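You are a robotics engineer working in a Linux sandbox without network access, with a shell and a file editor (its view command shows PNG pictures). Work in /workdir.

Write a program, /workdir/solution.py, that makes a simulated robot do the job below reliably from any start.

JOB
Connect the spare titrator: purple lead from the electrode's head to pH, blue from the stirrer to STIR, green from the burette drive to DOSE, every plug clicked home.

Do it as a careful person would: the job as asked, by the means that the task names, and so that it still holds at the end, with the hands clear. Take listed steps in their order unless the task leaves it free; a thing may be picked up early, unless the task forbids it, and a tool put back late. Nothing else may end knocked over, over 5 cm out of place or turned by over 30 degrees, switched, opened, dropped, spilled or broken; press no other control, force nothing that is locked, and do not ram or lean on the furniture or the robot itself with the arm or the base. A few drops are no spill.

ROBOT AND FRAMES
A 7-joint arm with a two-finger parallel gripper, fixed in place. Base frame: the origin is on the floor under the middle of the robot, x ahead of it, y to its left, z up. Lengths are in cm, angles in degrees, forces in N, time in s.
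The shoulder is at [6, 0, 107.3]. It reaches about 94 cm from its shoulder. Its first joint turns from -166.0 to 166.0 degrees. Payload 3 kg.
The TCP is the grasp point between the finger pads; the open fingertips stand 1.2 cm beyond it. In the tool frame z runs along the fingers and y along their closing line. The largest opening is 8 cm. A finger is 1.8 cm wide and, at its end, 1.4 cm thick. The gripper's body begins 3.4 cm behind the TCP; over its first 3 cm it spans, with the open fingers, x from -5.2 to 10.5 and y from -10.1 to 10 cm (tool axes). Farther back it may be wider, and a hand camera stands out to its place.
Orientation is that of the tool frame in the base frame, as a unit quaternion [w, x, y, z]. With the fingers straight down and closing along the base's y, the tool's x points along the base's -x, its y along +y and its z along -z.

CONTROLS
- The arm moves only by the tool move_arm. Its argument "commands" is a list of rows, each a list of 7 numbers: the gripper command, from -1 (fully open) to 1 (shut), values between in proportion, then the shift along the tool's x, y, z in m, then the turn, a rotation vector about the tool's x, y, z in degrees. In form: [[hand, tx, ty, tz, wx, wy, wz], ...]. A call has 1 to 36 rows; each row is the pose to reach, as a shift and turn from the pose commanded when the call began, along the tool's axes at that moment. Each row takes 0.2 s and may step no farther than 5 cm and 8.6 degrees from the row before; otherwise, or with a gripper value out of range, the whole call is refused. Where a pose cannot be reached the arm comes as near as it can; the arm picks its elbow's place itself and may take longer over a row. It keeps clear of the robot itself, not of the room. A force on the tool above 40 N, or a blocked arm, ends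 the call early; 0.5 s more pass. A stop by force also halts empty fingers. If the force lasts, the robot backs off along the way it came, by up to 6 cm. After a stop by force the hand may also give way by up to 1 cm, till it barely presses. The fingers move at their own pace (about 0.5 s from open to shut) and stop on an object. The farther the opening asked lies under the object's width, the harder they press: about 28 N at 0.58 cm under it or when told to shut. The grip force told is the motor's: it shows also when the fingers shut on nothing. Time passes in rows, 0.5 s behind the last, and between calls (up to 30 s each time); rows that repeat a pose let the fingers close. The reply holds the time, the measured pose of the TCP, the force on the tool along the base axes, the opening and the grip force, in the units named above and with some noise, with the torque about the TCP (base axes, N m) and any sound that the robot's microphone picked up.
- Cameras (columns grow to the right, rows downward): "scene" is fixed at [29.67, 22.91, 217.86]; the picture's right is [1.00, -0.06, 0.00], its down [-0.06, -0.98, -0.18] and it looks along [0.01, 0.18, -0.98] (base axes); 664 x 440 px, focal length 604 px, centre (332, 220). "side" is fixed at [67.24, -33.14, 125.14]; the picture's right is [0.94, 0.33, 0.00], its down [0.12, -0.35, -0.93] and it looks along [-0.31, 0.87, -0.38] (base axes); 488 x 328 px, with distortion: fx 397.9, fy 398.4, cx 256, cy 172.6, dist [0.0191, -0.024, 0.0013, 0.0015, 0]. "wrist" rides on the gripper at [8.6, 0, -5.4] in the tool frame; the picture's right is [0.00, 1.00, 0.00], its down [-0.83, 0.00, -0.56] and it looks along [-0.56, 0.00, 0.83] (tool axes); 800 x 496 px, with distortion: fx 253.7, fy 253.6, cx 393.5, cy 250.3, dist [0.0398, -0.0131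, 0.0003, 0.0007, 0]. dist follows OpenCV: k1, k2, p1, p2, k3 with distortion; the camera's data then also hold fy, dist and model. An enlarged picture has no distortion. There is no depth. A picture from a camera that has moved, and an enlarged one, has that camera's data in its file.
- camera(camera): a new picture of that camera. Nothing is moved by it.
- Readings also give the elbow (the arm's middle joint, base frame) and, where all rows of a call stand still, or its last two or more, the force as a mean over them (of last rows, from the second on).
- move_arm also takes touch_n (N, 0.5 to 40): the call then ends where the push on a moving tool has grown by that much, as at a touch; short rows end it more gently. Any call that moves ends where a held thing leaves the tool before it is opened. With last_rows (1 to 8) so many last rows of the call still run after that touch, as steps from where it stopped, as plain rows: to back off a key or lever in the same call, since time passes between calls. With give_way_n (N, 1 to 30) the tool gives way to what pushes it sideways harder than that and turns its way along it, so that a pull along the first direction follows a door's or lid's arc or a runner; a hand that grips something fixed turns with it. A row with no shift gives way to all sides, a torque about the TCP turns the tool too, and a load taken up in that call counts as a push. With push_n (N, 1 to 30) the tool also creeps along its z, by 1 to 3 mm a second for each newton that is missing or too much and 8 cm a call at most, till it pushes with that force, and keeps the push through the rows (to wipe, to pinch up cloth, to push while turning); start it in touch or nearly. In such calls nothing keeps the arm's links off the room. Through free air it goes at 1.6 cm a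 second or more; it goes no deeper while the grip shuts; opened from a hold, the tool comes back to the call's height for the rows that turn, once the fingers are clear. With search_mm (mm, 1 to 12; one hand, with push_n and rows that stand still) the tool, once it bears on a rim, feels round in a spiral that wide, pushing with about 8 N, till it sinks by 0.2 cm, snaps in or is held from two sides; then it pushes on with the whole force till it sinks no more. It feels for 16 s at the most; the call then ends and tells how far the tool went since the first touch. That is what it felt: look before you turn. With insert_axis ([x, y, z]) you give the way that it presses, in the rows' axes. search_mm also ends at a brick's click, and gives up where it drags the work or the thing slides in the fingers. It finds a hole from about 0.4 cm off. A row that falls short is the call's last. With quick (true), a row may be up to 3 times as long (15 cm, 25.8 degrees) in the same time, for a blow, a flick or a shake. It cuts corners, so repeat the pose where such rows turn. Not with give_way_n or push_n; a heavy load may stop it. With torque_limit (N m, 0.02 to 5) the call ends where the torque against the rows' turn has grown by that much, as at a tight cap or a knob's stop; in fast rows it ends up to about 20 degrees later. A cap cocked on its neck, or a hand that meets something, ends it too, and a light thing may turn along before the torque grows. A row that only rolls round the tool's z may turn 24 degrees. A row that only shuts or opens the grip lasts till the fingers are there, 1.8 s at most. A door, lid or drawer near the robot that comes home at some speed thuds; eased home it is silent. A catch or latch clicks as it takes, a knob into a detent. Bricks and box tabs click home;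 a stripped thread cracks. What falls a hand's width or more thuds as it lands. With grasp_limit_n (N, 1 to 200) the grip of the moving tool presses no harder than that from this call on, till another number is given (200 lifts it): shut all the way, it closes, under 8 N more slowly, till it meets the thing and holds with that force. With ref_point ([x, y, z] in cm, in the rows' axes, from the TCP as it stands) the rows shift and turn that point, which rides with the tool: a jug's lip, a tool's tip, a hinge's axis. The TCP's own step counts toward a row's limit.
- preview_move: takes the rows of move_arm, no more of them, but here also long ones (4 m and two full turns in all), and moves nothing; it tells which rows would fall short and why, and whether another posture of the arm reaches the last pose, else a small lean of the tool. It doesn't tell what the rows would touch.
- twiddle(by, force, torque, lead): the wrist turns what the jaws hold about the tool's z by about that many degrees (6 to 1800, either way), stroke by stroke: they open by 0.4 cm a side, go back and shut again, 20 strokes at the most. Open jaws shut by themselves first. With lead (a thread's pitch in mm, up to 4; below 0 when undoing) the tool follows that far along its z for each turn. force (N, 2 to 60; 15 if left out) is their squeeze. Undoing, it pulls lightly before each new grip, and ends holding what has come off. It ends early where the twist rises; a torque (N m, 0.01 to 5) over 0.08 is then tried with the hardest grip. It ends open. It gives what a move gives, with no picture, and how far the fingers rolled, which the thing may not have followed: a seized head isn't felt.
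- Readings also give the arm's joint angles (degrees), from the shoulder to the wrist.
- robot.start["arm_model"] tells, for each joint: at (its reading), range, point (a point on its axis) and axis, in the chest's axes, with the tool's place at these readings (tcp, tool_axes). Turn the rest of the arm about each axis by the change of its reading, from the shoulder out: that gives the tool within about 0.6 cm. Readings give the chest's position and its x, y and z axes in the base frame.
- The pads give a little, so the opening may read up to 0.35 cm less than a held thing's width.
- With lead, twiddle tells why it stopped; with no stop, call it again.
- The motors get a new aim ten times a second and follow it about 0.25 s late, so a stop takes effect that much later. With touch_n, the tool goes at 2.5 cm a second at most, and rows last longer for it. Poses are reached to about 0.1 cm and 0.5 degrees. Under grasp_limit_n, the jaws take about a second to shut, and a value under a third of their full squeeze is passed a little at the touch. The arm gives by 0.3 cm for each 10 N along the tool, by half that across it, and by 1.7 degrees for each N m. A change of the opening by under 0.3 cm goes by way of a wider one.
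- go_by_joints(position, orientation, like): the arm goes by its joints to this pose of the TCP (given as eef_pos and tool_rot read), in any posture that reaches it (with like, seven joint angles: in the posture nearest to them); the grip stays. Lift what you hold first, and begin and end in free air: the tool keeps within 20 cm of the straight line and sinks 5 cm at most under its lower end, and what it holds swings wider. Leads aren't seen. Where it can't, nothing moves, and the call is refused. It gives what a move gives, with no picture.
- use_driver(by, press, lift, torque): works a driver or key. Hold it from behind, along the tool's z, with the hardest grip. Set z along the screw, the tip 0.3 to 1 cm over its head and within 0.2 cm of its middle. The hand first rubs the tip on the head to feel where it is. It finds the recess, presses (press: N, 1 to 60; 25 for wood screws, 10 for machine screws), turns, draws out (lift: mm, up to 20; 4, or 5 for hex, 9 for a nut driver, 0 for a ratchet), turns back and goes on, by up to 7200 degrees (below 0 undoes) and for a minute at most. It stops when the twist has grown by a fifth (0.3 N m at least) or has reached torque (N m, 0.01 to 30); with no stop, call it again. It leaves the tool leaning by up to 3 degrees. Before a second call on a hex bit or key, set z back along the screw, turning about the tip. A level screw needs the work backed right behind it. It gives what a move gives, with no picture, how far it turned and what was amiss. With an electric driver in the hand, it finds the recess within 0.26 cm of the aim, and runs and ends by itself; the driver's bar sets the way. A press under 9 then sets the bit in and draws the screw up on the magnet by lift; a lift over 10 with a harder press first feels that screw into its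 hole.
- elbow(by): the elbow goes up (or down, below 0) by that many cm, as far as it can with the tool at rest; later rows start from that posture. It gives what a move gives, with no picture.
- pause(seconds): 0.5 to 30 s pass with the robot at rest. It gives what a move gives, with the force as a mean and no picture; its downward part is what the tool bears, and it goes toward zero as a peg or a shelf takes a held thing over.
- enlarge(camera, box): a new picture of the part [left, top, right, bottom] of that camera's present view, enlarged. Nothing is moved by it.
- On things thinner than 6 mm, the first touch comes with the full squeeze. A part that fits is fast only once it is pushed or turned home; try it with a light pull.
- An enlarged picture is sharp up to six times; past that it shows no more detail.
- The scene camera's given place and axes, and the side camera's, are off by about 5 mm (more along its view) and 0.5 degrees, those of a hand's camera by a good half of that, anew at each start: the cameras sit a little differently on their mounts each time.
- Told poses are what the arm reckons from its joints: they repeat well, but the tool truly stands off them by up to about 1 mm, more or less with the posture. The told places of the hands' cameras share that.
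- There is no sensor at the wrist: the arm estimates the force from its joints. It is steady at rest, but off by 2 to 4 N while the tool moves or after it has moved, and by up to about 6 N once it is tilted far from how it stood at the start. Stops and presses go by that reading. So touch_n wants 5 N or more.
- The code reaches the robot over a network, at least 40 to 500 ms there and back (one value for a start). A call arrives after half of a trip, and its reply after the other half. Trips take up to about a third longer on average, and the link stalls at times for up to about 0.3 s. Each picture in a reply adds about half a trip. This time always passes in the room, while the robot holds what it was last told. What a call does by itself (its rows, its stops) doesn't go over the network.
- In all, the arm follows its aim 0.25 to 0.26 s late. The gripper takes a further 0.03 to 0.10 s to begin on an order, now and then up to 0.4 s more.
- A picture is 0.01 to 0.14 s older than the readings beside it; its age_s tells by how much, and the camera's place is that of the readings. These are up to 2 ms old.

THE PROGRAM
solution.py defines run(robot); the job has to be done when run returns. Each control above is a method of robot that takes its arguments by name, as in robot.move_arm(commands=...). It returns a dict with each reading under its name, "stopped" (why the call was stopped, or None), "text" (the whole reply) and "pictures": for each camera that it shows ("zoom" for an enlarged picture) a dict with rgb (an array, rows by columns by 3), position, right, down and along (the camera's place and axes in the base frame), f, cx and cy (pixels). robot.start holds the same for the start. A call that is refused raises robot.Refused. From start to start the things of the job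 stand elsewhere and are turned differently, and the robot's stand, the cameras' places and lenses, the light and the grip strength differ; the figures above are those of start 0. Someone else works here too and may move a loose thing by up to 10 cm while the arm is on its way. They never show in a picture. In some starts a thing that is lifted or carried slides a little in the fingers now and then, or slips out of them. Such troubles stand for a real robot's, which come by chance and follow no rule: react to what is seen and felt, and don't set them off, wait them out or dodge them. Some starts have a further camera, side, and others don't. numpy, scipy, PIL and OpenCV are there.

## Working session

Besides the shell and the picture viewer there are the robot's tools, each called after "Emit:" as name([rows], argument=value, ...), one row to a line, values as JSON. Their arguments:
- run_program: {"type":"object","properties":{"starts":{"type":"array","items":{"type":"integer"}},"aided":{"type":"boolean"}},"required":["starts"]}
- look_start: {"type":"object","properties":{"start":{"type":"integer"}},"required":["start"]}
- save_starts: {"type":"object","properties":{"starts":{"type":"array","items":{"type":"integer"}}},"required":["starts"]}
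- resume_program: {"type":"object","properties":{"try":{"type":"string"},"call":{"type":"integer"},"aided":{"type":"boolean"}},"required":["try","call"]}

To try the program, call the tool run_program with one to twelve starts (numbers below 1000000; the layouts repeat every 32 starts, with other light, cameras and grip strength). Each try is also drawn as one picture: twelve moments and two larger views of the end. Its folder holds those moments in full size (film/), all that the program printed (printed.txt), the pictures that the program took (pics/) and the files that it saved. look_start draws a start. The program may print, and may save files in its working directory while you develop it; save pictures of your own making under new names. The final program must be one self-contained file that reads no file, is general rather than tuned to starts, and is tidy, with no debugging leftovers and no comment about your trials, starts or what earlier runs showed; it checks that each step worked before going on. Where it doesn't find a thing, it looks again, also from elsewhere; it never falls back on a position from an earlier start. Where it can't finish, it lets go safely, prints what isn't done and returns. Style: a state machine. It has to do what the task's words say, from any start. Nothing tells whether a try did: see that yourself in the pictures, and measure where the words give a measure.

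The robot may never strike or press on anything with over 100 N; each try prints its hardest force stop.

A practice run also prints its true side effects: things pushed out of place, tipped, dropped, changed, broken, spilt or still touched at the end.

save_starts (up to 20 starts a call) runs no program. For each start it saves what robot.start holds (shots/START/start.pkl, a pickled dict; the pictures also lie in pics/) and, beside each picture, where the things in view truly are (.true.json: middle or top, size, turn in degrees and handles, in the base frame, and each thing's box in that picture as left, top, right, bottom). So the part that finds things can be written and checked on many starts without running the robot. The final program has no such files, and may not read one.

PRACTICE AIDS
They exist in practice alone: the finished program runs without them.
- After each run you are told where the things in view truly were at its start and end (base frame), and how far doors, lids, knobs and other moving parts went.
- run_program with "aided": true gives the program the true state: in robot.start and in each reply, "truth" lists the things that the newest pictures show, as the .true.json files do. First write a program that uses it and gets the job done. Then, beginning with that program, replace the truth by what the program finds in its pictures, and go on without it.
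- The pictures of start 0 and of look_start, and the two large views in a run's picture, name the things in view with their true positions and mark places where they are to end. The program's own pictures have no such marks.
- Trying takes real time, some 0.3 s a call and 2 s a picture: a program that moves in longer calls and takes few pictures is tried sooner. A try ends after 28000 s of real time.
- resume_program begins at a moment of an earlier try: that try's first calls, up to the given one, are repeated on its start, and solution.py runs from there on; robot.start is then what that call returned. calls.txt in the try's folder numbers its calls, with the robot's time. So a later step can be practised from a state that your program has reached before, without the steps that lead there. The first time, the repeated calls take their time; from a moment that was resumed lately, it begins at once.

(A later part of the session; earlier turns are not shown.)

View /workdir/view/a.png

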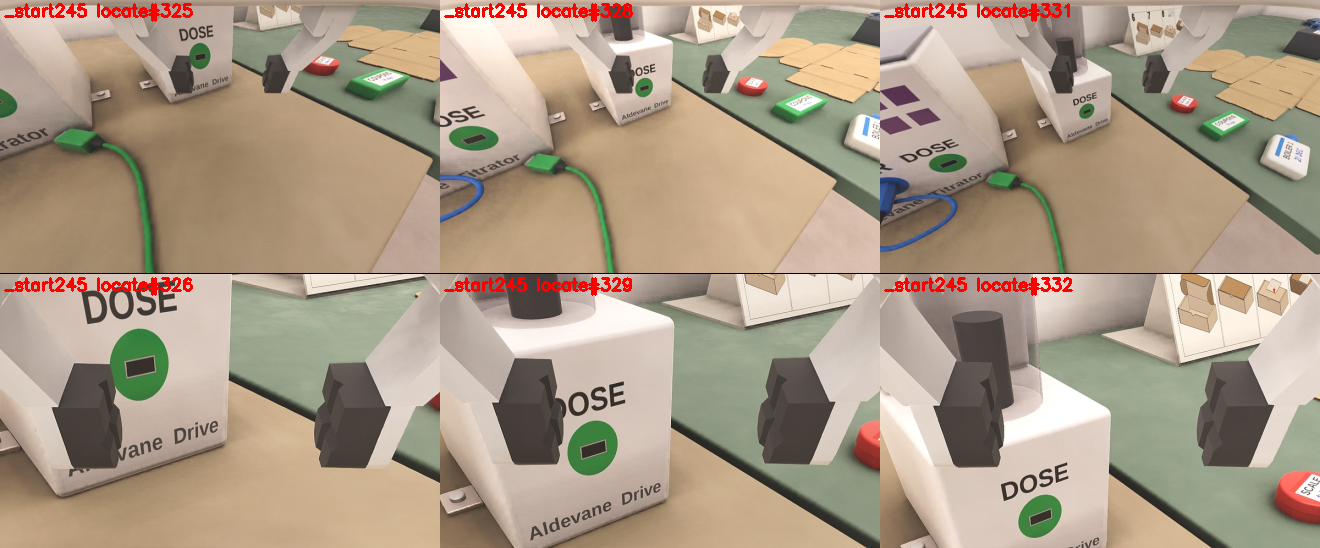

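```bash
cd /workdir; ls; wc -l src/*; cat dev/mk.sh; diff -r src old/src_073 && echo same
```

```text
__pycache__
dev
old
pics
runs
shots
solution.py
src
start0
view
  105 src/10_base.py
  168 src/20_view.py
   48 src/30_pads.py
  100 src/40_sockets.py
  234 src/50_plugs.py
  221 src/60_bench.py
  317 src/65_hand.py
  117 src/70_arm.py
  533 src/80_job.py
 1843 total
#!/bin/bash
# usage: mk.sh ['extra python']
cd /workdir; cat src/[1-8]*.py dev/trace.py > solution.py; echo "$1" >> solution.py; python3 -m py_compile solution.py && date
same
```

```bash
cd /workdir; cat src/10_base.py src/80_job.py
```

```text
"""Connects the titrator's three leads, working from the hand camera alone.

The job is a state machine (class Job):

    search -> survey -> choose                      find and measure the devices and their six sockets
    choose -> locate -> measure -> grasp -> lift    find the next socket's plug and take it
    lift -> carry -> aim -> insert -> release       push it in until it clicks
    release -> choose -> check (-> regrip)          see that it leaves no gap
    choose -> inspect -> finish -> report           look at all plugs once more and take the hand away

    rake, tow, put_down, lay_down -> locate         move a plug that the hand can't take as it lies
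    fumble, unwind -> locate                        begin anew after a failed grasp, or in another posture
    back_off -> carry, put_down                     draw back a plug that didn't go in

Lengths are in cm, angles in degrees, forces in N.
"""
import itertools
from collections import namedtuple
from contextlib import suppress
from functools import cached_property, lru_cache, partial

import cv2
import numpy as np
from scipy.optimize import least_squares
from scipy.spatial.transform import Rotation

UP = np.array([0.0, 0.0, 1.0])
HUES = {"purple": (265, 335), "blue": (195, 240), "green": (95, 160)}


# ---------------------------------------------------------------- geometry

def unit(vector):
    return np.asarray(vector, float) / np.linalg.norm(vector)


def wrap(angle):
    return (angle + 180.0) % 360.0 - 180.0


def heading_of(vector):
    return float(np.degrees(np.arctan2(vector[1], vector[0])))


def rotation(vector):
    return Rotation.from_rotvec(vector, degrees=True).as_matrix()


def rotation_vector(matrix):
    return Rotation.from_matrix(matrix).as_rotvec(degrees=True)


def level_axes(heading, dip=0.0, roll=0.0):
    """Axes with x along a heading (dipping by dip), y to its left and z on top."""
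    return Rotation.from_euler("ZYX", [heading, dip, roll], degrees=True).as_matrix()


def hand_axes(lean):
    """The tool's axes in those of a held plug: camera behind, hand leaning back by lean."""
    return rotation([0, 180 - lean, 0])


def lean_of(hand):
    return float(np.degrees(np.arctan2(-hand.R[2, 0], -hand.R[2, 2])))


class Pose:
    """A place and three axes (the columns of R)."""

    def __init__(self, p, R=None):
        self.p = np.array(p, float)
        self.R = np.eye(3) if R is None else np.array(R, float)

    def __call__(self, points):
        return np.asarray(points, float) @ self.R.T + self.p

    def __mul__(self, other):
        return Pose(self(other.p), self.R @ other.R)

    def inverse(self):
        return Pose(-self.p @ self.R, self.R.T)

    def local(self, points):
        return (np.asarray(points, float) - self.p) @ self.R

    def shifted(self, vector):
        return Pose(self.p + vector, self.R)

    def nudged(self, step):
        """Shifted by step[:3] and turned by step[3:], both in its own axes."""
        return self * Pose(step[:3], rotation(step[3:]))

    @property
    def heading(self):
        return heading_of(self.R[:, 0])

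    @property
    def dip(self):
        return float(np.degrees(np.arcsin(-self.R[2, 0])))

    @property
    def roll(self):
        return float(np.degrees(np.arctan2(self.R[2, 1], self.R[2, 2])))


# ---------------------------------------------------------------- the job

LOOKOUT_HEIGHT, CARRY_HEIGHT, HOIST_HEIGHT = 27.0, 15.0, 33.0
AIM = Pose([-2.3, 0, 4.2])         # where a held plug waits, seen from its socket, so that both show clearly
TRIES_PER_TURN, ROUNDS = 8, 2      # the two sockets of a lead get two turns each in a round
TRIES_PER_SOCKET = 2 * TRIES_PER_TURN
MOST_MISSES, MOST_RESCUES, MOST_REFUSALS = 2, 6, 4
SWIVELS = (0, 40, -40)             # the postures that are tried, by how far the elbow stands to the side
HOME_GAPS = (0.06, 0.10, 0.14)     # the widest seen gap that counts as none: at first, and after each further push
SAG_GAP = 0.035                    # how much more is seen at a level plug, which sags under its cable


class Job:
    """The state machine. Each state is a method that returns the next one."""

    def __init__(self, robot):
        self.arm = Arm(robot)
        self.titrator = self.bench = None
        self.socket = None                            # the socket in hand
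        self.view, self.plugs = None, []              # the last look over the bench, and the loose plugs in it
        self.plug = None                              # the plug in hand
        self.taboo = None                             # if it is only to be moved: the cells where it mustn't be laid
        self.close_view = None                        # the close look down on it
        self.held = None                              # the held plug's pose in the tool frame
        self.stroke = None                            # the stroke for raking or towing a cable
        self.mouth = self.home = None                 # the socket as seen from close by; the hand with the plug in it
        self.rise = 0.0                               # how far the hand has to rise for the socket to level the plug
        self.raked, self.last_try = [], 0             # where this turn's rakes began; the try with which it ends
        self.fumbles, self.misses = 0, 0              # failed grasps in this turn; failed pushes with this grasp
        self.rescues = 0                              # how often a plug was to be taken from the bench's edge
        self.rounds, self.refusals, self.swivels = 1, 0, itertools.cycle(SWIVELS)
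        self.unchecked, self.inspected = [], False    # sockets to be looked at; whether nothing changed since all were

    def run(self):
        state = self.search
        while state:
            try:
                state = state()
            except self.arm.robot.Refused as refusal:
                print("A call was refused:", refusal)
                self.refusals += 1
                state = self.report if state == self.finish else self.recover

    # -- helpers

    def moving_points(self):
        """Points on the hand and on the nose of the plug that it holds."""
        points = hand_points(self.arm.asked_opening)
        return np.vstack([points, self.held([[1.5, 0, 0], [0, 0, -0.8]])]) if self.held else points

    def travel(self, goal, floor):
        """Takes the hand to a pose, round whatever stands in the way and in whichever posture reaches it."""
        arm = self.arm
        for swivel in (*SWIVELS, None):
            if arm.move(*plan_route(self.bench, arm.tool, goal, self.moving_points(), floor)):
                return True
            if arm.stopped or swivel is None:
                return False
            self.change_posture(swivel)

    def change_posture(self, swivel):
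        """Backs the hand out into free air and gives the arm another posture there."""
        arm, bench = self.arm, self.bench
        for axis, least in ((UP, 9), (-bench.frame.R[:, 0], 15), (UP, 22)):
            arm.move(arm.tool.shifted(max(least - np.dot(arm.tool.p - bench.frame.p, axis), 0) * axis))
        arm.change_posture(hand_at(bench.frame, 16, 0.7 * bench.side(arm.tool), 24 if self.held else 30, 0), swivel)

    def go_to_lookout(self, side, out=10.0):
        self.travel(hand_at(self.bench.frame, out, side, LOOKOUT_HEIGHT, 0), LOOKOUT_HEIGHT - 3)

    def holds_plug(self):
        return abs(self.arm.opening - SHAPES[self.plug.colour].width + 0.03) < 0.17

    def has_grip(self):
        """Whether the plug in hand is held well enough: squarely for its socket, or anyhow if it is only moved."""
        return self.holds_plug() if self.taboo is None else self.arm.opening > 0.5

    def way_left(self):
        """How far the hand still has to go along the socket to bring its plug home."""
        return np.dot(self.home.p - self.arm.tool.p, self.mouth.R[:, 0])

    def let_go(self):
        self.arm.set_opening(min(max(SHAPES[self.plug.colour].width, self.arm.opening) + 1.5, 8))
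        self.held = None

    def come_over(self, pose, floor):
        """Brings the hand close over a pose, keeping off the devices on the way down."""
        return self.travel(pose.shifted(2.5 * UP - self.bench.frame.R[:, 0]), floor)

    def twin(self, socket):
        """The socket for the other end of the same lead."""
        return next(other for other in self.bench.sockets if other.colour == socket.colour and other is not socket)

    def open_sockets(self):
        """The sockets that are still to be tried. An upright one has to wait for its lead's other end."""
        return [socket for socket in self.bench.sockets if not socket.plugged and socket.tries < TRIES_PER_SOCKET
                and (self.twin(socket).plugged or not socket.upright)]

    def plug_for(self, socket):
        """The loose plug that serves a socket, or None. A lead's left end serves its left socket."""
        bench, twin = self.bench, self.twin(socket)
        plugs = sorted((p for p in self.plugs if p.colour == socket.colour), key=lambda p: bench.side(p.pose))
        left = bench.side(socket.pose) > bench.side(twin.pose)
        if len(plugs) == 2:
            return plugs[int(left)]
        return plugs[0] if plugs and (twin.plugged or (bench.heading(plugs[0].pose) > 0) == left) else None

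    def others(self):
        return [plug for plug in self.plugs if plug is not self.plug]

    def grip(self, margin, cables=None, way=None):
        """How to take the plug in hand, for its socket or to move it; in the given way, if there is one."""
        ways = ways_to_plug_in(self.socket.lean, self.socket.upright) if self.taboo is None else WAYS_TO_MOVE
        heights = self.bench.heights(margin, self.others())
        return plan_grip(self.bench, heights, self.plug, [way] if way else ways, cables)

    def spot(self, held):
        return plan_spot(self.bench, self.view, self.plug, self.others(), self.taboo, held)

    def tow_of(self, colour, lead):
        """How to tow a traced lead, or None; also while the lead in hand can still be anchored by its other end."""
        twin = self.twin(self.socket)
        if twin in self.open_sockets() and twin.tries < TRIES_PER_TURN:
            return None
        anchored = any(socket.plugged for socket in self.bench.sockets if socket.colour == colour)
        return plan_tow(self.bench, self.view, colour, lead, self.plugs, anchored)

    def draw_out(self):
        """The state that moves the plug in hand by its cable, or None. Raking goes first, until it has failed twice."""
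        bench, view, plug = self.bench, self.view, self.plug
        rakes = [(self.rake, partial(plan_rake, bench, view, plug, self.others(), self.raked, margin))
                 for margin in (0.15, -0.15)]
        lead = bench.trace_lead(view, plug.colour, plug.pose, LEAD_LENGTH)
        tows = [(self.tow, partial(self.tow_of, plug.colour, lead))]
        for state, plan in rakes + tows if len(self.raked) < 2 else tows + rakes:
            self.stroke = plan()
            if self.stroke:
                return state
        return None

    def lead_from_twin(self, socket):
        """A socket's lead as far as it can be followed from its other plug, beginning where it is lost."""
        twin = self.twin(socket)
        plug = twin if twin.plugged and not twin.upright else self.plug_for(twin)
        return self.bench.trace_lead(self.view, socket.colour, plug.pose, LEAD_LENGTH)[::-1] if plug else []

    def can_shift(self, plug, taboo):
        """Whether a plug can be picked up and laid on a better spot; makes it the plug in hand."""
        self.plug, self.taboo = plug, taboo
        grip = self.grip(0.3)
        return bool(grip and self.spot(grip.pose.inverse() * grip.aligned))

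    def rescue(self, wanted):
        """The state that takes a plug in from the bench's edge, or hauls up one that hangs over it; or None."""
        bench = self.bench
        for plug in self.plugs:
            at_edge = bench.inland[bench.chart.cells(plug.middle)] < SAFE_INLAND
            if at_edge and plug is not wanted and self.can_shift(plug, ~bench.top):
                return self.measure
        for socket in self.open_sockets():
            lead = [] if self.plug_for(socket) else self.lead_from_twin(socket)
            if bench.hangs(lead) and len(lead) * TRACE_STEP > 15 and abs(lead[0, 1] - bench.side(self.arm.tool)) < 18:
                self.stroke = plan_tow(bench, self.view, socket.colour, lead, self.plugs, self.twin(socket).plugged)
                if self.stroke:
                    return self.tow
        return None

    def make_room(self, plug, taboo):
        """The state that brings a plug out to where it can be taken, or first another out of its way; or None."""
        chart, zone = self.bench.chart, elbow_room(self.bench, plug)
        if self.can_shift(plug, taboo):
            return self.measure
        for other in self.others():
            further_out = self.bench.out(other.middle) > self.bench.out(plug.middle)
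            state = further_out and zone[chart.cells(other.middle)] and self.make_room(other, chart.grown(zone, 2))
            if state:
                return state
        self.plug = plug
        return self.draw_out()

    def gap(self, socket):
        """The gap between a socket and its plug, as seen from where the hand is; None where no plug is seen."""
        view = self.arm.zoom(socket.pose(PLUG_ENDS), 1.0)
        mouth = refit_socket(view, socket)
        plug = fit_seated_plug(view, socket.colour, mouth)
        return plug and -mouth.local(plug.p)[0] - SHAPES[socket.colour].bevel / 2

    # -- states

    def search(self):
        """Looks round from high up for the titrator's row of sockets."""
        arm, height = self.arm, self.arm.tool.p[2]
        for bearing, reach, lean in ((20, 42, 5), (0, 48, 15), (45, 48, 15), (-30, 46, 10), (75, 46, 10),
                                     (20, 55, 0), (20, 35, 25), (-60, 46, 10)):
            arm.move(Pose([0, 0, height], level_axes(bearing)) * Pose([reach, 0, 0], hand_axes(lean)))
            view = arm.look()
            learn_optics(view)
            self.titrator = find_titrator(view)
            if self.titrator:
                return self.survey
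        return self.finish

    def survey(self):
        """Measures the devices, the electrode's head and the bench from several sides."""
        arm, frame = self.arm, self.titrator.shifted(-SOCKET_HEIGHT * UP)
        for shift in (0, -5, 4):
            views = []
            for side, heading in ((-14, -10), (14, 10)):
                arm.move(hand_at(frame, 10, side + shift, LOOKOUT_HEIGHT, 0, heading))
                views.append(arm.look())
            faces = {"titrator": self.titrator, "stirrer": find_device(views, self.titrator, "blue"),
                     "drive": find_device(views, self.titrator, "green")}
            head = faces["stirrer"] and find_head(views[-1], faces["stirrer"])
            if not (head and faces["drive"]):
< truncated lines 320-326 >
...].values()]), 3.0)
                                    for name, face in faces.items()]
            faces, seen = fit_faces(views + close, faces)
            head = fit_head(heads, head)
            if head and min(seen.values()) >= 2:
                self.bench = Bench(faces, head, views)
                return self.choose
            arm.move(hand_at(frame, 12, 0, LOOKOUT_HEIGHT, 0))
        return self.finish

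    def choose(self):
        """Takes up the first lead that still has an open socket; where one end is stuck, the other gets a turn."""
        if self.arm.heard("pop"):
            self.unchecked = [socket for socket in self.bench.sockets if socket.plugged]
        if self.unchecked:
            return self.check
        if not self.open_sockets():
            return self.inspect
        turn = lambda socket: socket.tries // TRIES_PER_TURN
        self.socket = min(self.open_sockets(), key=lambda socket: (list(HUES).index(socket.colour), turn(socket)))
        self.last_try, self.raked, self.fumbles = (turn(self.socket) + 1) * TRIES_PER_TURN, [], 0
        return self.locate

    def locate(self):
        """Looks for the socket's plug, from as many places as it takes, and sees what has to be done to take it."""
        bench, socket = self.bench, self.socket
        if self.arm.cramped:
            return self.unwind
        if socket.tries >= self.last_try:
            return self.choose
        socket.tries += 1
        here, best, blind_tow = np.clip(bench.side(self.arm.tool), -14, 14), -np.inf, None
        for side in [here] + sorted((-26, -9, 9, 28), key=lambda side: abs(side - here)):
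            self.go_to_lookout(side)
            self.view = self.arm.look()
            bench.note_clutter(self.view)
            self.plugs = [plug for colour in HUES for plug in bench.find_plugs(self.view, colour)]
            wanted = self.plug_for(socket)
            state = self.rescues < MOST_RESCUES and self.rescue(wanted)
            if state:
                self.rescues, socket.tries = self.rescues + 1, socket.tries - 1
                return state
            if wanted:
                self.plug, self.taboo = wanted, None
                state = self.measure if self.grip(0.3) else self.make_room(wanted, bench.chart.around(wanted.middle, 2))
                if state:
                    return state
                continue
            lead = self.lead_from_twin(socket)
            merit = len(lead) * TRACE_STEP - 0.15 * abs(lead[0, 1] - side) if len(lead) else -np.inf
            stroke = merit > best and self.tow_of(socket.colour, lead)
            if stroke:
                best, blind_tow = merit, stroke
        if blind_tow:
            self.stroke, socket.tries = blind_tow, socket.tries + 1
            return self.tow
        socket.tries = self.last_try
        return self.choose

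    def unwind(self):
        """Takes up another posture, where the last one didn't let the hand reach a pose."""
        self.change_posture(next(self.swivels))
        return self.locate

    def rake(self):
        """Draws a lead away from the devices with the fingertips, to make room for the hand."""
        arm = self.arm
        arm.asked_opening, start, end, wary = self.stroke
        self.raked.append(start)
        if self.come_over(start, 20):
            if arm.lower(start):
                arm.drag(start, end, wary)
            arm.move(arm.tool * Pose([-0.3, 0, -0.5]), arm.tool.shifted(5 * UP))
        return self.locate

    def tow(self):
        """Pinches a plug's cable and draws the plug out from where the fingers can't get at it."""
        arm = self.arm
        arm.asked_opening, start, end, wary = self.stroke
        if self.come_over(start, 0):
            arm.lower(start)
            arm.set_opening(0.0)
            arm.drag(start.shifted(TOW_LIFT * UP), end.shifted(TOW_LIFT * UP), wary)
            arm.move(arm.tool.shifted((0.5 - TOW_LIFT) * UP), step=1.0)
            arm.set_opening(TOW_RELEASE)
            arm.move(arm.tool.shifted(5 * UP))
        return self.locate

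    def measure(self):
        """Looks down on the plug from close by, to see where it lies now and whether it lies free."""
        arm, bench, plug, grip = self.arm, self.bench, self.plug, self.grip(0.3)
        arm.asked_opening = grip.opening
        over = Pose(plug.middle + 19 * UP, level_axes(grip.aligned.heading) @ hand_axes(5))
        if not self.travel(over.shifted(max(6 - bench.out(over.p), 0) * -bench.frame.R[:, 0]), 22):
            return self.locate
        self.close_view = arm.zoom(plug.pose(PLUG_ENDS), 2.0)
        plug.pose, seen = fit_lying_plug([self.close_view], plug.colour, plug.pose)
        if seen < 0.35 and fit_raised_plug([self.close_view], plug.colour, plug.pose)[1] < 0.6:
            return self.locate
        if self.taboo is None and (lies_covered(self.close_view, plug.colour, plug.pose) or not self.grip(0.15)):
            if not self.can_shift(plug, bench.chart.around(plug.middle, 3.3)):
                self.taboo = None
        return self.grasp

    def grasp(self):
        """Comes down over the plug, sees from behind how high and level it lies, and takes it."""
        arm, plug = self.arm, self.plug
        cables = self.bench.cables(self.close_view, plug)
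        grip = self.grip(0.15, cables)
        if not grip:
            return self.draw_out() or self.locate
        arm.asked_opening = grip.opening
        if not self.come_over(grip.pose, 0):
            return self.locate
        views = [self.close_view, arm.zoom(plug.pose(PLUG_ENDS), 2.0)]
        for fit in (fit_lying_plug, fit_raised_plug):
            pose, seen = fit(views, plug.colour, plug.pose)
            if seen > 0.5:
                plug.pose = pose
                grip = self.grip(-0.15, cables, grip.way) or grip
                break
        arm.asked_opening = grip.opening
        if not arm.lower(grip.pose):
            return self.fumble
        if grip.way.skew:
            arm.shut_gently()
        else:
            arm.set_opening(0.0)
        if not self.has_grip():
            return self.fumble
        crosswise = arm.opening > SHAPES[plug.colour].width + 1.0
        self.held, self.misses = arm.tool.inverse() * (plug.pose if crosswise else grip.aligned), 0
        if self.taboo is None:
            pitch = np.degrees(np.arctan2(-self.held.R[2, 0], self.held.R[0, 0]))
            self.held = Pose(self.held.p * [1, 0, 1], rotation([0, pitch, 0]))
        return self.lift

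    def lift(self):
        """Lifts the plug over the other leads, and makes sure that it has come along."""
        self.arm.move(self.arm.tool.shifted(2 * UP), step=1.0)
        if not self.has_grip():
            return self.fumble
        return self.carry if self.taboo is None else self.lay_down

    def fumble(self):
        """Lets go after a failed grasp. After every second one, the plug is moved by its cable."""
        self.let_go()
        self.arm.move(self.arm.tool.shifted(5 * UP))
        self.fumbles += 1
        return (self.fumbles % 2 == 0 and self.draw_out()) or self.locate

    def lay_down(self):
        """Lays the held plug on a better spot, or back where it was."""
        arm, goal = self.arm, (self.spot(self.held) or self.plug.pose) * self.held.inverse()
        over = goal.shifted(2 * UP)
        shift = arm.tool.p[2] < over.p[2] + 4 and plan_shift(self.bench, arm.tool, over, self.moving_points())
        if (shift and arm.move(*shift, step=1.0, turn=5)) or self.travel(over, 0):
            arm.lower(goal.shifted(0.1 * UP))
        self.let_go()
        arm.move(arm.tool.shifted(5 * UP), step=1.5)
        return self.locate

    def carry(self):
        """Brings the plug before its socket; one for the electrode goes high first, so that other leads slide off."""
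        arm, bench = self.arm, self.bench
        if self.socket.upright and arm.tool.p[2] < bench.frame.p[2] + CARRY_HEIGHT:
            side = bench.side(self.socket.pose) / 2
            self.travel(hand_at(bench.frame, 12, side, HOIST_HEIGHT, self.socket.lean, bench.heading(arm.tool)), 0)
        arrived = self.travel(self.socket.pose * AIM * self.held.inverse(), CARRY_HEIGHT)
        if not self.holds_plug():
            self.let_go()
            return self.locate
        return self.aim if arrived else self.put_down

    def aim(self):
        """Sees how the plug now sits in the fingers, and sets its pin before the hole.

        A plug that has tipped up in them goes in at a tilt, since the hand would otherwise meet the panel.
        """
        arm, socket = self.arm, self.socket
        plug = arm.tool * self.held
        plug = fit_held_plug(arm.zoom(plug([[0, 0, 0], BODY_REAR]), 1.5), socket.colour, plug) or plug
        self.held, self.mouth = arm.tool.inverse() * plug, refit_socket(arm.zoom(socket.pose.p, 1.8), socket)
        for tilt, room in ((0, 0.4), (2, 0.4), (4, 0.3), (6, 0.3), (8, 0.15)):
            home = self.mouth * Pose([0, 0, 0], level_axes(0, -tilt)) * self.held.inverse()
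            if socket.lean < 29 or self.mouth.local(home(HAND_FRONT))[:, 0].max() < -room:
                break
        else:
            return self.put_down
        self.home, self.rise = home, GRASP_BACK * np.sin(np.radians(tilt))
        arm.heard("snap")
        before = home.shifted(-(SHAPES[socket.colour].pin + 0.35) * self.mouth.R[:, 0])
        arm.move(before.shifted(-0.5 * self.mouth.R[:, 0]), before, step=1.5)
        if not self.holds_plug():
            self.let_go()
            return self.locate
        return self.insert if arm.reached(before, 0.45) else self.back_off

    def insert(self):
        """Slides the pin in, feeling for the hole if it meets the rim, and pushes the plug until it clicks."""
        arm, axis, pin = self.arm, self.mouth.R[:, 0], SHAPES[self.socket.colour].pin
        if self.way_left() > 0.7:
            arm.move(arm.tool.shifted((self.way_left() - 0.55) * axis), step=0.25, touch_n=9)
        if self.holds_plug() and self.way_left() > pin - 0.2:
            arm.feel_in(axis, 20, 4 + 2 * self.misses)
        if self.holds_plug() and self.way_left() < pin - 0.2 and "snap" not in arm.sounds:
            arm.move(arm.tool.shifted(self.rise * self.mouth.R[:, 2]), step=0.12)
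            arm.press(arm.tool.shifted((self.way_left() + 0.8) * axis), 22 + 4 * self.misses, 0.12)
        perhaps_home = self.way_left() < 0.45 and (self.socket.pushes or self.misses == MOST_MISSES)
        if arm.heard("snap") or perhaps_home or not self.holds_plug():
            return self.release
        return self.back_off

    def back_off(self):
        """Draws a plug that didn't go in away from its socket, to aim it anew or else to take it anew."""
        arm, pin = self.arm, SHAPES[self.socket.colour].pin
        arm.move(arm.tool.shifted(min(self.way_left() - pin - 1.0, 0) * self.mouth.R[:, 0]), step=0.3)
        if arm.cramped:
            self.change_posture(next(self.swivels))
        self.misses += 1
        return self.carry if self.misses <= MOST_MISSES else self.put_down

    def release(self):
        """Lets go of the plug and draws the fingers off it."""
        self.let_go()
        self.arm.move(self.arm.tool.shifted(self.socket.pose.R @ [-0.5, 0, 5.5]))
        self.socket.plugged, self.inspected = True, False
        self.unchecked = [self.socket]
        return self.choose

    def check(self):
        """Looks across a socket, from further places if need be, to see that its plug is in and leaves no gap."""
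        bench = self.bench
        socket = self.socket = self.unchecked.pop(0)
        side, gaps = bench.side(socket.pose), []
        away = 1.0 if side > 12 else -1.0
        widest = HOME_GAPS[min(socket.pushes, len(HOME_GAPS) - 1)] + (0 if socket.upright else SAG_GAP)
        for shift in (0, 2, -2) if socket.upright else (9 * away, -7 * away, 0):
            self.go_to_lookout(side + shift, 10.0 if socket.upright else 4.0)
            gap = self.gap(socket)
            gaps += [] if gap is None else [gap]
            if gaps and np.median(gaps) < widest:
                return self.choose
        socket.plugged = False
        if not gaps:
            return self.choose
        self.plug = Loose(socket.colour, socket.pose * Pose([-np.median(gaps), 0, 0]))
        return self.regrip

    def regrip(self):
        """Takes hold of a plug that sticks in its socket without being home."""
        arm, socket = self.arm, self.socket
        socket.tries += 3
        pose = grasp_of(self.plug.pose, socket.colour, socket.lean + 2, GRASP_BACK + 0.1)
        arm.asked_opening = SHAPES[socket.colour].width + 1.5
        if socket.tries < TRIES_PER_SOCKET and self.travel(pose.shifted(socket.pose.R @ [-0.5, 0, 5.5]), 22):
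            arm.move(pose, step=0.6, touch_n=10)
            arm.set_opening(0.0)
            if not self.holds_plug():
                return self.release
            socket.pushes += 1
            self.held = arm.tool.inverse() * self.plug.pose
            self.mouth, self.home, self.rise, self.misses = socket.pose, socket.pose * self.held.inverse(), 0.0, 0
            return self.insert
        return self.choose

    def put_down(self):
        """Has a plug that must be taken anew laid before its socket."""
        bench = self.bench
        self.plug.pose, self.taboo = bench.frame * Pose([-8, bench.side(self.socket.pose), 0.65]), ~bench.top
        return self.lay_down

    def inspect(self):
        """Has every plug looked at once more, since the last one was handled."""
        if self.inspected:
            if self.rounds == ROUNDS or all(socket.plugged for socket in self.bench.sockets):
                return self.finish
            self.rounds += 1
            for socket in self.bench.sockets:
                socket.tries = 0
            return self.choose
        self.inspected = True
        plugged = [socket for socket in self.bench.sockets if socket.plugged]
        self.unchecked = sorted(plugged, key=lambda socket: self.bench.side(socket.pose))
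        return self.choose

    def recover(self):
        """Goes on after a refused call, first laying down what is held."""
        if self.bench is None or self.refusals > MOST_REFUSALS:
            return self.finish
        return self.put_down if self.held else self.choose

    def finish(self):
        """Leaves the hand empty and clear of everything."""
        if self.held:
            self.let_go()
        if self.bench:
            self.go_to_lookout(-8)
        return self.report

    def report(self):
        """Tells what isn't done."""
        if self.bench is None:
            print("Not done: the devices and their sockets weren't found, so no lead is connected.")
            return None
        for socket in self.bench.sockets:
            if not socket.plugged:
                print(f"Not done: the {socket.colour} lead isn't home in {socket.name}.")
        return None


def run(robot):
    Job(robot).run()
```

```bash
cd /workdir; cat src/65_hand.py
```

```text
# ---------------------------------------------------------------- planning for the hand

GRASP_BACK = 2.6      # from a plug's front face to the TCP
GRASP_SPARE = 0.6     # how much wider than the plug the fingers come down: too little for a cable to get between
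SKEW_SLIP = 0.013     # how far a plug slides forward for each degree that the shutting fingers turn it
MOST_ROLL = 17.0      # how far the hand can roll with a plug before its body comes near the bench
LOW_GAP = 0.14        # from the bench to the fingertips, for a deep grip or to pinch a cable
RAKE_GAP = 0.25       # where they are to draw a cable along without scraping the bench
HIGH_GAP = 0.44       # and where they are to pass over cables
SAFE_INLAND = 3.0     # a plug nearer than this to the bench's edge is in danger of falling
FINGER_THICKNESS = 1.4
RAKE_REACH = 26.0     # how far from a plug its cable is raked or pinched at the most
LEAD_LENGTH = 54.0    # from one plug's front to the other's, at the most
TOW_LIFT = 1.5        # how high a pinched cable is carried
TOW_RELEASE = 5.0     # wide enough for a cable not to stay on a pad


def prism(profile, half_width):
    """Points on a part of the hand that has this profile in the tool's x and z."""
    corners = np.array(profile, float)
    rim = np.vstack([np.linspace(a, b, int(np.linalg.norm(b - a)) + 1, endpoint=False)
                     for a, b in zip(corners, np.roll(corners, -1, axis=0))])
    across = np.linspace(-half_width, half_width, int(2.5 * half_width) + 2)
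    return np.array([[x, y, z] for y in across for x, z in rim])


HAND_FRONT = prism([(-5.2, -4.65), (-2.9, -4.65), (-2.9, -8.4), (-5.2, -8.4)], 1.4)
HAND = np.vstack([HAND_FRONT,
                  prism([(-1.7, -3.4), (1.7, -3.4), (3.0, -11), (-3.0, -11)], 10.1),
                  prism([(-4.6, -11), (4.6, -11), (4.6, -22), (-4.6, -22)], 9.0),
                  prism([(7.45, -6.2), (9.45, -4.85), (11.1, -7.0), (9.1, -8.5), (3.0, -10.0)], 1.3)])
FINGER_PROFILE = [(-0.86, 0.95), (-0.6, 1.2), (0.6, 1.2), (0.86, 0.95), (1.0, -3.4), (-1.0, -3.4)]


@lru_cache
def hand_points(opening, closing=False):
    """Points on the hand; when it is closing, also on all that its fingers pass through."""
    if closing:
        return np.vstack([HAND, prism(FINGER_PROFILE, opening / 2 + FINGER_THICKNESS)])
    finger = prism(FINGER_PROFILE, FINGER_THICKNESS / 2)
    return np.vstack([HAND] + [finger + [0, side * (opening + FINGER_THICKNESS) / 2, 0] for side in (-1, 1)])


def tip_drop(lean):
    """How far the fingertips reach below the TCP."""
    return max(z * np.cos(np.radians(lean)) + x * np.sin(np.radians(lean)) for x, z in FINGER_PROFILE) + 0.03


def hand_at(frame, out, side, height, lean, heading=0.0):
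    """A pose of the hand before the devices."""
    return frame * Pose([-out, side, height], level_axes(heading) @ hand_axes(lean))


def grasp_of(plug, colour, lean, back=GRASP_BACK):
    """The hand's pose for holding a plug."""
    return plug * Pose([-back, 0, LOW_GAP + tip_drop(lean) - SHAPES[colour].height / 2], hand_axes(lean))


# A way to take a lying plug: the hand's lean, its skew to the plug, how far back it holds it,
# whether it takes no heed of the plug's dip, and whether it comes from the pin's end.
Way = namedtuple("Way", "lean skew back level backward")
WAYS_TO_MOVE = [Way(lean, skew, back + SKEW_SLIP * skew, True, backward)
                for backward in (False, True) for back in (1.7, 0.8, 2.4)
                for skew in (0, 15, 30, 40, 48, 55) for lean in (10, 26) if back == 1.7 or skew <= 30]
EASY_WAYS_TO_MOVE = [way for way in WAYS_TO_MOVE if way.skew <= 30 and not way.backward]


def ways_to_plug_in(lean, upright=False):
    """For a socket in a panel, a plug must be held by its very end; for an upright one it may be taken more askew."""
    holds = [(skew, GRASP_BACK) for skew in (0, 8, 16, 24)]
    holds += [(skew, 1.7 + SKEW_SLIP * skew) for skew in (32, 40, 48) if upright]
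    return [Way(lean, skew, back, level, False) for skew, back in holds for level in (False, True)]


class Grip:
    """The hand's pose and opening for taking a plug. Fingers that meet it askew turn it into line as they shut."""

    def __init__(self, bench, plug, way, cables):
        roll = np.clip(plug.pose.roll, -MOST_ROLL, MOST_ROLL)
        lying = Pose(plug.pose.p, level_axes(plug.pose.heading, 0 if way.level else plug.pose.dip, roll))
        lying = turned_round(lying) if way.backward else lying
        slant, skew = np.radians(way.skew), -np.copysign(way.skew, bench.heading(lying))
        aligned = lying * Pose([SKEW_SLIP * way.skew - way.back, 0, 0], level_axes(skew)) * Pose([way.back, 0, 0])
        self.way = way
        width = SHAPES[plug.colour].width + min(0.02 * abs(plug.pose.roll - roll), 0.3)
        self.opening = width / np.cos(slant) + 1.8 * np.tan(slant) + GRASP_SPARE
        self.aligned = turned_round(aligned) if way.backward else aligned
        sweep = np.linspace(-1, 1, 41) * (self.opening / 2 + FINGER_THICKNESS + 0.1)
        swept = aligned([[x - way.back, y, 0] for x in (-0.5, 0, 0.5, 1) for y in sweep])
        gap = HIGH_GAP if cables is not None and cables[bench.chart.cells(swept)].any() else LOW_GAP
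        pose = grasp_of(aligned, plug.colour, way.lean, way.back)
        lowest = pose([[x, y, z] for x, z in FINGER_PROFILE for y in sweep[[0, -1]]])[:, 2].min() - bench.frame.p[2]
        self.pose = pose.shifted(max(gap - lowest, 0) * UP)

    def shoves_off(self, bench, heights):
        """Whether the plug's tail, as it is turned, would strike something that lies near the bench's edge."""
        cells = bench.chart.cells(self.aligned([[-back, 0, 0] for back in np.arange(3, 7.1, 0.5)]))
        return self.way.skew > 0 and np.any((heights[cells] > 0) & (bench.inland[cells] < 2 * SAFE_INLAND))


def plan_grip(bench, heights, plug, ways, cables=None):
    """A grip in the first of these ways that the hand has room for, or None."""
    for way in ways:
        grip = Grip(bench, plug, way, cables)
        points = grip.pose(hand_points(round(grip.opening, 1), closing=True))
        if bench.heading(grip.pose) > -125 and bench.clears(heights, points) and not grip.shoves_off(bench, heights):
            return grip
    return None


def elbow_room(bench, plug):
    """The cells that have to be free of other plugs before a plug is drawn out from the devices."""
    chart, out = bench.chart, bench.out(plug.middle)
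    beside = np.abs(chart.y - bench.frame.local(plug.middle)[1]) < 5.2
    return beside & (-chart.x > out) & (-chart.x < max(out, 8) + 5)


def plan_spot(bench, view, plug, others, taboo, held):
    """The nearest pose in which to lay a plug so that it is safe and can be taken for its socket, or None.

    It is laid with its pin turned toward the devices, and with room for its cable to swing it back.
    """
    chart, heights, cables = bench.chart, bench.heights(0.8, others), bench.cables(view, plug)
    x, y, _ = bench.frame.local(plug.middle)
    heading, spots = bench.heading(plug.pose), []
    lying = lambda place, angle: bench.frame * Pose([*place, 0.65], level_axes(angle)) * Pose(-BODY_MIDDLE)
    for dx, dy in itertools.product(np.arange(-10, 8.0), np.arange(-10, 11.0)):
        cell = chart.cells(bench.frame([x + dx, y + dy, 0]))
        if bench.inland[cell] > SAFE_INLAND + 1.7 and not taboo[cell]:
            limit = np.interp(-x - dx, [10, 14], [62, 90])
            spot = lying((x + dx, y + dy), np.clip(heading, -limit, limit))
            under = cables[chart.cells(spot([[a, b, 0] for a in (-3, -2, -1, 0) for b in np.arange(-2, 2.1, 0.25)]))]
            stretch = dy * np.sin(np.radians(heading))
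            crowding = sum(max(6 - np.linalg.norm(other.middle - spot(BODY_MIDDLE)), 0) for other in others)
            cost = np.hypot(dx, dy) + max(2 * stretch, -0.5 * stretch) + 2.5 * under.any() + 2 * crowding
            spots.append((cost, (x + dx, y + dy), spot))

    def takeable(place, limit):
        swung = lying(place, np.copysign(min(abs(heading) + 10, limit), heading))
        return plan_grip(bench, heights, Loose(plug.colour, swung), ways_to_plug_in(29.5))

    nearest, most = None, np.inf
    for cost, place, spot in sorted(spots, key=lambda spot: spot[0]):
        if cost > most:
            break
        if bench.clears(heights, (spot * held.inverse())(hand_points(4.0, closing=True))) and takeable(place, 98):
            if takeable(place, 125):
                return spot
            if nearest is None:
                nearest, most = spot, cost + 4
    return nearest


def between(start, end, count):
    """Poses spread evenly along a straight move."""
    spin = rotation_vector(start.R.T @ end.R)
    shares = np.arange(1, count + 1) / count
    return [Pose(start.p + (end.p - start.p) * share, start.R @ rotation(spin * share)) for share in shares]


# A move of the fingers that draws a cable; it is wary where it may pull at a connected lead.
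Stroke = namedtuple("Stroke", "opening start end wary")
# How a raking finger may be set down: its cost, the room it leaves to the cable, and the hand's lean.
RAKE_STANCES = ((0, 0.8, 27), (1.5, 0.4, 27), (3, 0.4, 33))


def rake_starts(bench, heights, lead):
    """Poses in which a fingertip stands right behind a lead, as (cost, opening, pose, index of the lead's point)."""
    radii = np.interp(TRACE_STEP * np.arange(len(lead)) - BODY_LENGTH, [0, SLEEVE_LENGTH], [1.1, CABLE_RADIUS])
    for index in range(2, len(lead) - 2, 2):
        run = lead[index + 2] - lead[index - 2]
        if abs(run[1]) < 0.6 * np.linalg.norm(run):
            continue
        nearby = np.abs(np.arange(len(lead)) - index) < 9
        for opening, finger in ((0.0, 0), (3.0, -1), (3.0, 1), (7.6, -1), (7.6, 1)):
            touched = nearby & (np.abs(lead[:, 1] - lead[index, 1]) < (0.8 if finger else 1.5))
            innermost = np.max(lead[touched, 0] + radii[touched])
            for (cost, spare, lean), heading in itertools.product(RAKE_STANCES, (0, -15, 15)):
                tip = hand_at(bench.frame, -innermost - spare, lead[index, 1], RAKE_GAP + tip_drop(lean), lean, heading)
                pose = tip * Pose([0, -finger * (opening + FINGER_THICKNESS) / 2, 0])
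                if bench.clears(heights, pose(hand_points(opening))):
                    yield cost + abs(heading) / 6 + opening / 5, opening, pose, index
                    break


def rake_end(bench, start, length):
    """Where a stroke ends. The hand straightens on the way, so that its camera rises clear of the other leads."""
    straightening = min(2 * length, lean_of(start) - 10)
    return Pose(start.p - length * bench.frame.R[:, 0], start.R @ rotation([0, straightening, 0]))


def raked(bench, plug, hook, reach):
    """Where a plug will lie when its lead, at reach from its front, is drawn out to hook (bench x and y)."""
    heading = bench.heading(plug.pose)
    angle = max(90 - 6 * (reach - 4), 25)
    angle = np.copysign(min(angle, abs(heading)) if reach > 4 else angle, heading)
    chord = level_axes((angle + np.copysign(90, heading)) / 2 if reach > 4 else angle)[:2, 0]
    return Loose(plug.colour, bench.frame * Pose([*(hook + reach * chord), 0.65], level_axes(angle)))


def plan_rake(bench, view, plug, others, earlier, margin):
    """A stroke of the fingertips that draws a plug to where it can be taken, or None.

    It keeps the fingertips off cables, other plugs and connected leads, and away from the starts of earlier strokes.
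    """
    chart, outward = bench.chart, -bench.frame.R[:, 0]
    crowded, fixed = bench.heights(margin, others), bench.heights(margin)
    roomy = np.maximum(bench.heights(0.9), crowded)
    lead, cables = bench.trace_lead(view, plug.colour, plug.pose, RAKE_REACH), bench.leads(view, CABLE_RADIUS)
    connected = np.zeros(chart.shape, bool)
    for colour in {socket.colour for socket in bench.sockets if socket.plugged} - {plug.colour}:
        connected |= chart.grown(chart.coloured(view, colour, CABLE_RADIUS), 1.2)
    best, least = None, np.inf
    for cost, opening, start, index in rake_starts(bench, crowded, lead):
        tips = start([[0.6, side * (opening / 2 + y), 1.2] for side in (-1, 1) for y in (0.1, 0.7, 1.3)])
        gaps = bench.frame.local(tips)[:, None, :2] - lead
        caught = np.flatnonzero(np.any((np.abs(gaps[..., 1]) < 0.3) & (np.abs(gaps[..., 0] - 1.5) < 1.5), axis=0))
        index = min([index, *caught])
        reach = TRACE_STEP * index
        cost += (0.6 * abs(reach - 6.5) + 6 * np.any(cables[chart.cells(tips)])
                 + 5 * sum(np.linalg.norm(start.p - pose.p) < 2 for pose in earlier))
        slack, points = bench.frame.local(start.p)[0] - lead[index, 0], hand_points(opening)
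        for length in np.arange(1.0, bench.depth - 5.5 + bench.frame.local(start.p)[0], 1.0):
            end = rake_end(bench, start, length)
            if cost + 0.2 * length > least or not bench.clears(fixed, end(points)):
                break
            if length > slack + 2:
                goal = raked(bench, plug, lead[index] - [length - slack + 0.7, 0], reach)
                doubt = 0 if plan_grip(bench, roomy, goal, EASY_WAYS_TO_MOVE) else 8 + 0.5 * abs(bench.out(end.p) - 14)
                snags = connected[chart.cells(np.linspace(tips, tips + length * outward, 16))].any()
                strain = snags * max(6, 2.5 * length - 9)
                total = cost + 0.2 * length + doubt + strain + 3 * (not bench.clears(crowded, end(points)))
                if total < least:
                    best, least = Stroke(opening, start, end, snags), total
    return best


def plan_tow(bench, view, colour, lead, others, anchored):
    """A pinch and pull that draws the beginning of a traced lead toward the open, or None.

    Where the lead hangs over the bench's edge, it is pinched close to it and hauled far, toward the titrator.
    The rest of the lead is left slack if it is anchored in a socket, and else isn't pushed toward the edge.
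    """
    hanging = bench.hangs(lead)
    opening, first, lengths, aim = (2.6, 5, (8, 12, 16, 20), 9) if hanging else (1.6, 11, (8,), 13)
    chart, heights, points = bench.chart, bench.heights(0.3, others), hand_points(opening, closing=True)
    foreign = np.any([chart.coloured(view, other, CABLE_RADIUS) for other in HUES if other != colour], axis=0)
    inland = lambda places: bench.inland[chart.cells(bench.frame(np.column_stack([places, 0 * places[:, 0]])))].min()
    last, tows = min(len(lead) * TRACE_STEP - (16 if anchored else 2), RAKE_REACH), []
    for index, skew in itertools.product(range(first, int(last / TRACE_STEP), 2), (0, 25)):
        hook, rest, heading = lead[index], lead[index:], heading_of(lead[index - 2] - lead[index + 2])
        heading = wrap(heading + 180) if abs(heading) > 110 else heading
        heading -= np.copysign(skew, heading)
        start = hand_at(bench.frame, -hook[0], hook[1], LOW_GAP + tip_drop(10), 10, heading)
        across = np.linspace(-1, 1, 31) * (opening / 2 + FINGER_THICKNESS)
        under = start([[x, y, 1.2] for x in (-0.6, 0, 0.6) for y in across])
        if foreign[chart.cells(under)].any() or not bench.clears(heights, start(points)):
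            continue
        for pull in np.vstack([polygon(length, 24) for length in lengths]):
            goal = hook + pull
            drawn = np.linalg.norm(goal - lead[0]) - TRACE_STEP * index
            if anchored:
                safe = np.linalg.norm(goal - rest[-1]) < 0.8 * TRACE_STEP * len(rest)
            else:
                safe = inland(rest + pull) >= np.clip(inland(rest), 1.5, SAFE_INLAND)
            if safe and drawn > 2 and 9 < -goal[0] < bench.depth - 5:
                cost = 0.4 * abs(goal[0] + aim) + 0.15 * hanging * abs(goal[1]) + 0.05 * index + 0.04 * skew - drawn
                tows.append((cost, start, start.shifted(bench.frame.R[:, :2] @ pull)))
    for _, start, end in sorted(tows, key=lambda tow: tow[0]):
        halfway = between(start, end, 2)[0].shifted(TOW_LIFT * UP)
        if bench.clears(heights, np.vstack([halfway(points), end(hand_points(TOW_RELEASE, closing=True))])):
            return Stroke(opening, start, end, True)
    return None


def halfway_axes(bench, start, goal):
    """The hand's axes halfway through its turn from one pose to another, going round the way the wrist can."""
    heading = np.mean([bench.heading(pose) for pose in (start, goal)])
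    return bench.frame.R @ level_axes(heading) @ hand_axes((lean_of(start) + lean_of(goal)) / 2)


def plan_shift(bench, start, goal, points):
    """Stations for a low move with a plug, or None.

    The hand turns as early as the devices allow and makes no detour, which would thrust the cable toward the edge.
    """
    heights, halfway = bench.heights(0.1), halfway_axes(bench, start, goal)
    for share in (0.5, 0.65, 0.8, 1.0):
        middle = Pose(start.p + share * (goal.p - start.p), halfway)
        passed = between(start, middle, 6)[1:] + between(middle, goal, 6)
        if all(bench.clears(heights, pose(points)) for pose in passed):
            return [middle, goal]
    return None


def plan_route(bench, start, goal, points, floor):
    """Stations from one pose of the hand to another: the lowest clear way, at floor's height or more."""
    heights, frame = bench.heights(0.7) + 0.5, bench.frame
    clutter = bench.chart.grown(bench.clutter, 0.6) * CLUTTER_HEIGHT

    def moved(pose, out, height):
        x, y, z = frame.local(pose.p)
        return Pose(frame([min(x, -out), y, max(z, height)]), pose.R)

    halfway = halfway_axes(bench, start, goal)
    for height, out in itertools.product([floor] + [h for h in (16, 22, 28, 34) if h > floor], (-np.inf, 8, 13)):
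        over_start, over_goal = moved(start, -np.inf, height), moved(goal, -np.inf, height)
        first, last = moved(start, out, height), moved(goal, out, height)
        middle = Pose((first.p + last.p) / 2, halfway)
        across = between(first, middle, 10) + between(middle, last, 10)
        out_and_in = between(over_start, first, 6) + between(over_goal, last, 6)
        if (all(bench.clears(heights, pose(points)) for pose in across)
                and all(bench.clears(clutter, pose(points)) for pose in out_and_in)):
            break
    return [over_start, first, middle, last, over_goal, goal]
```

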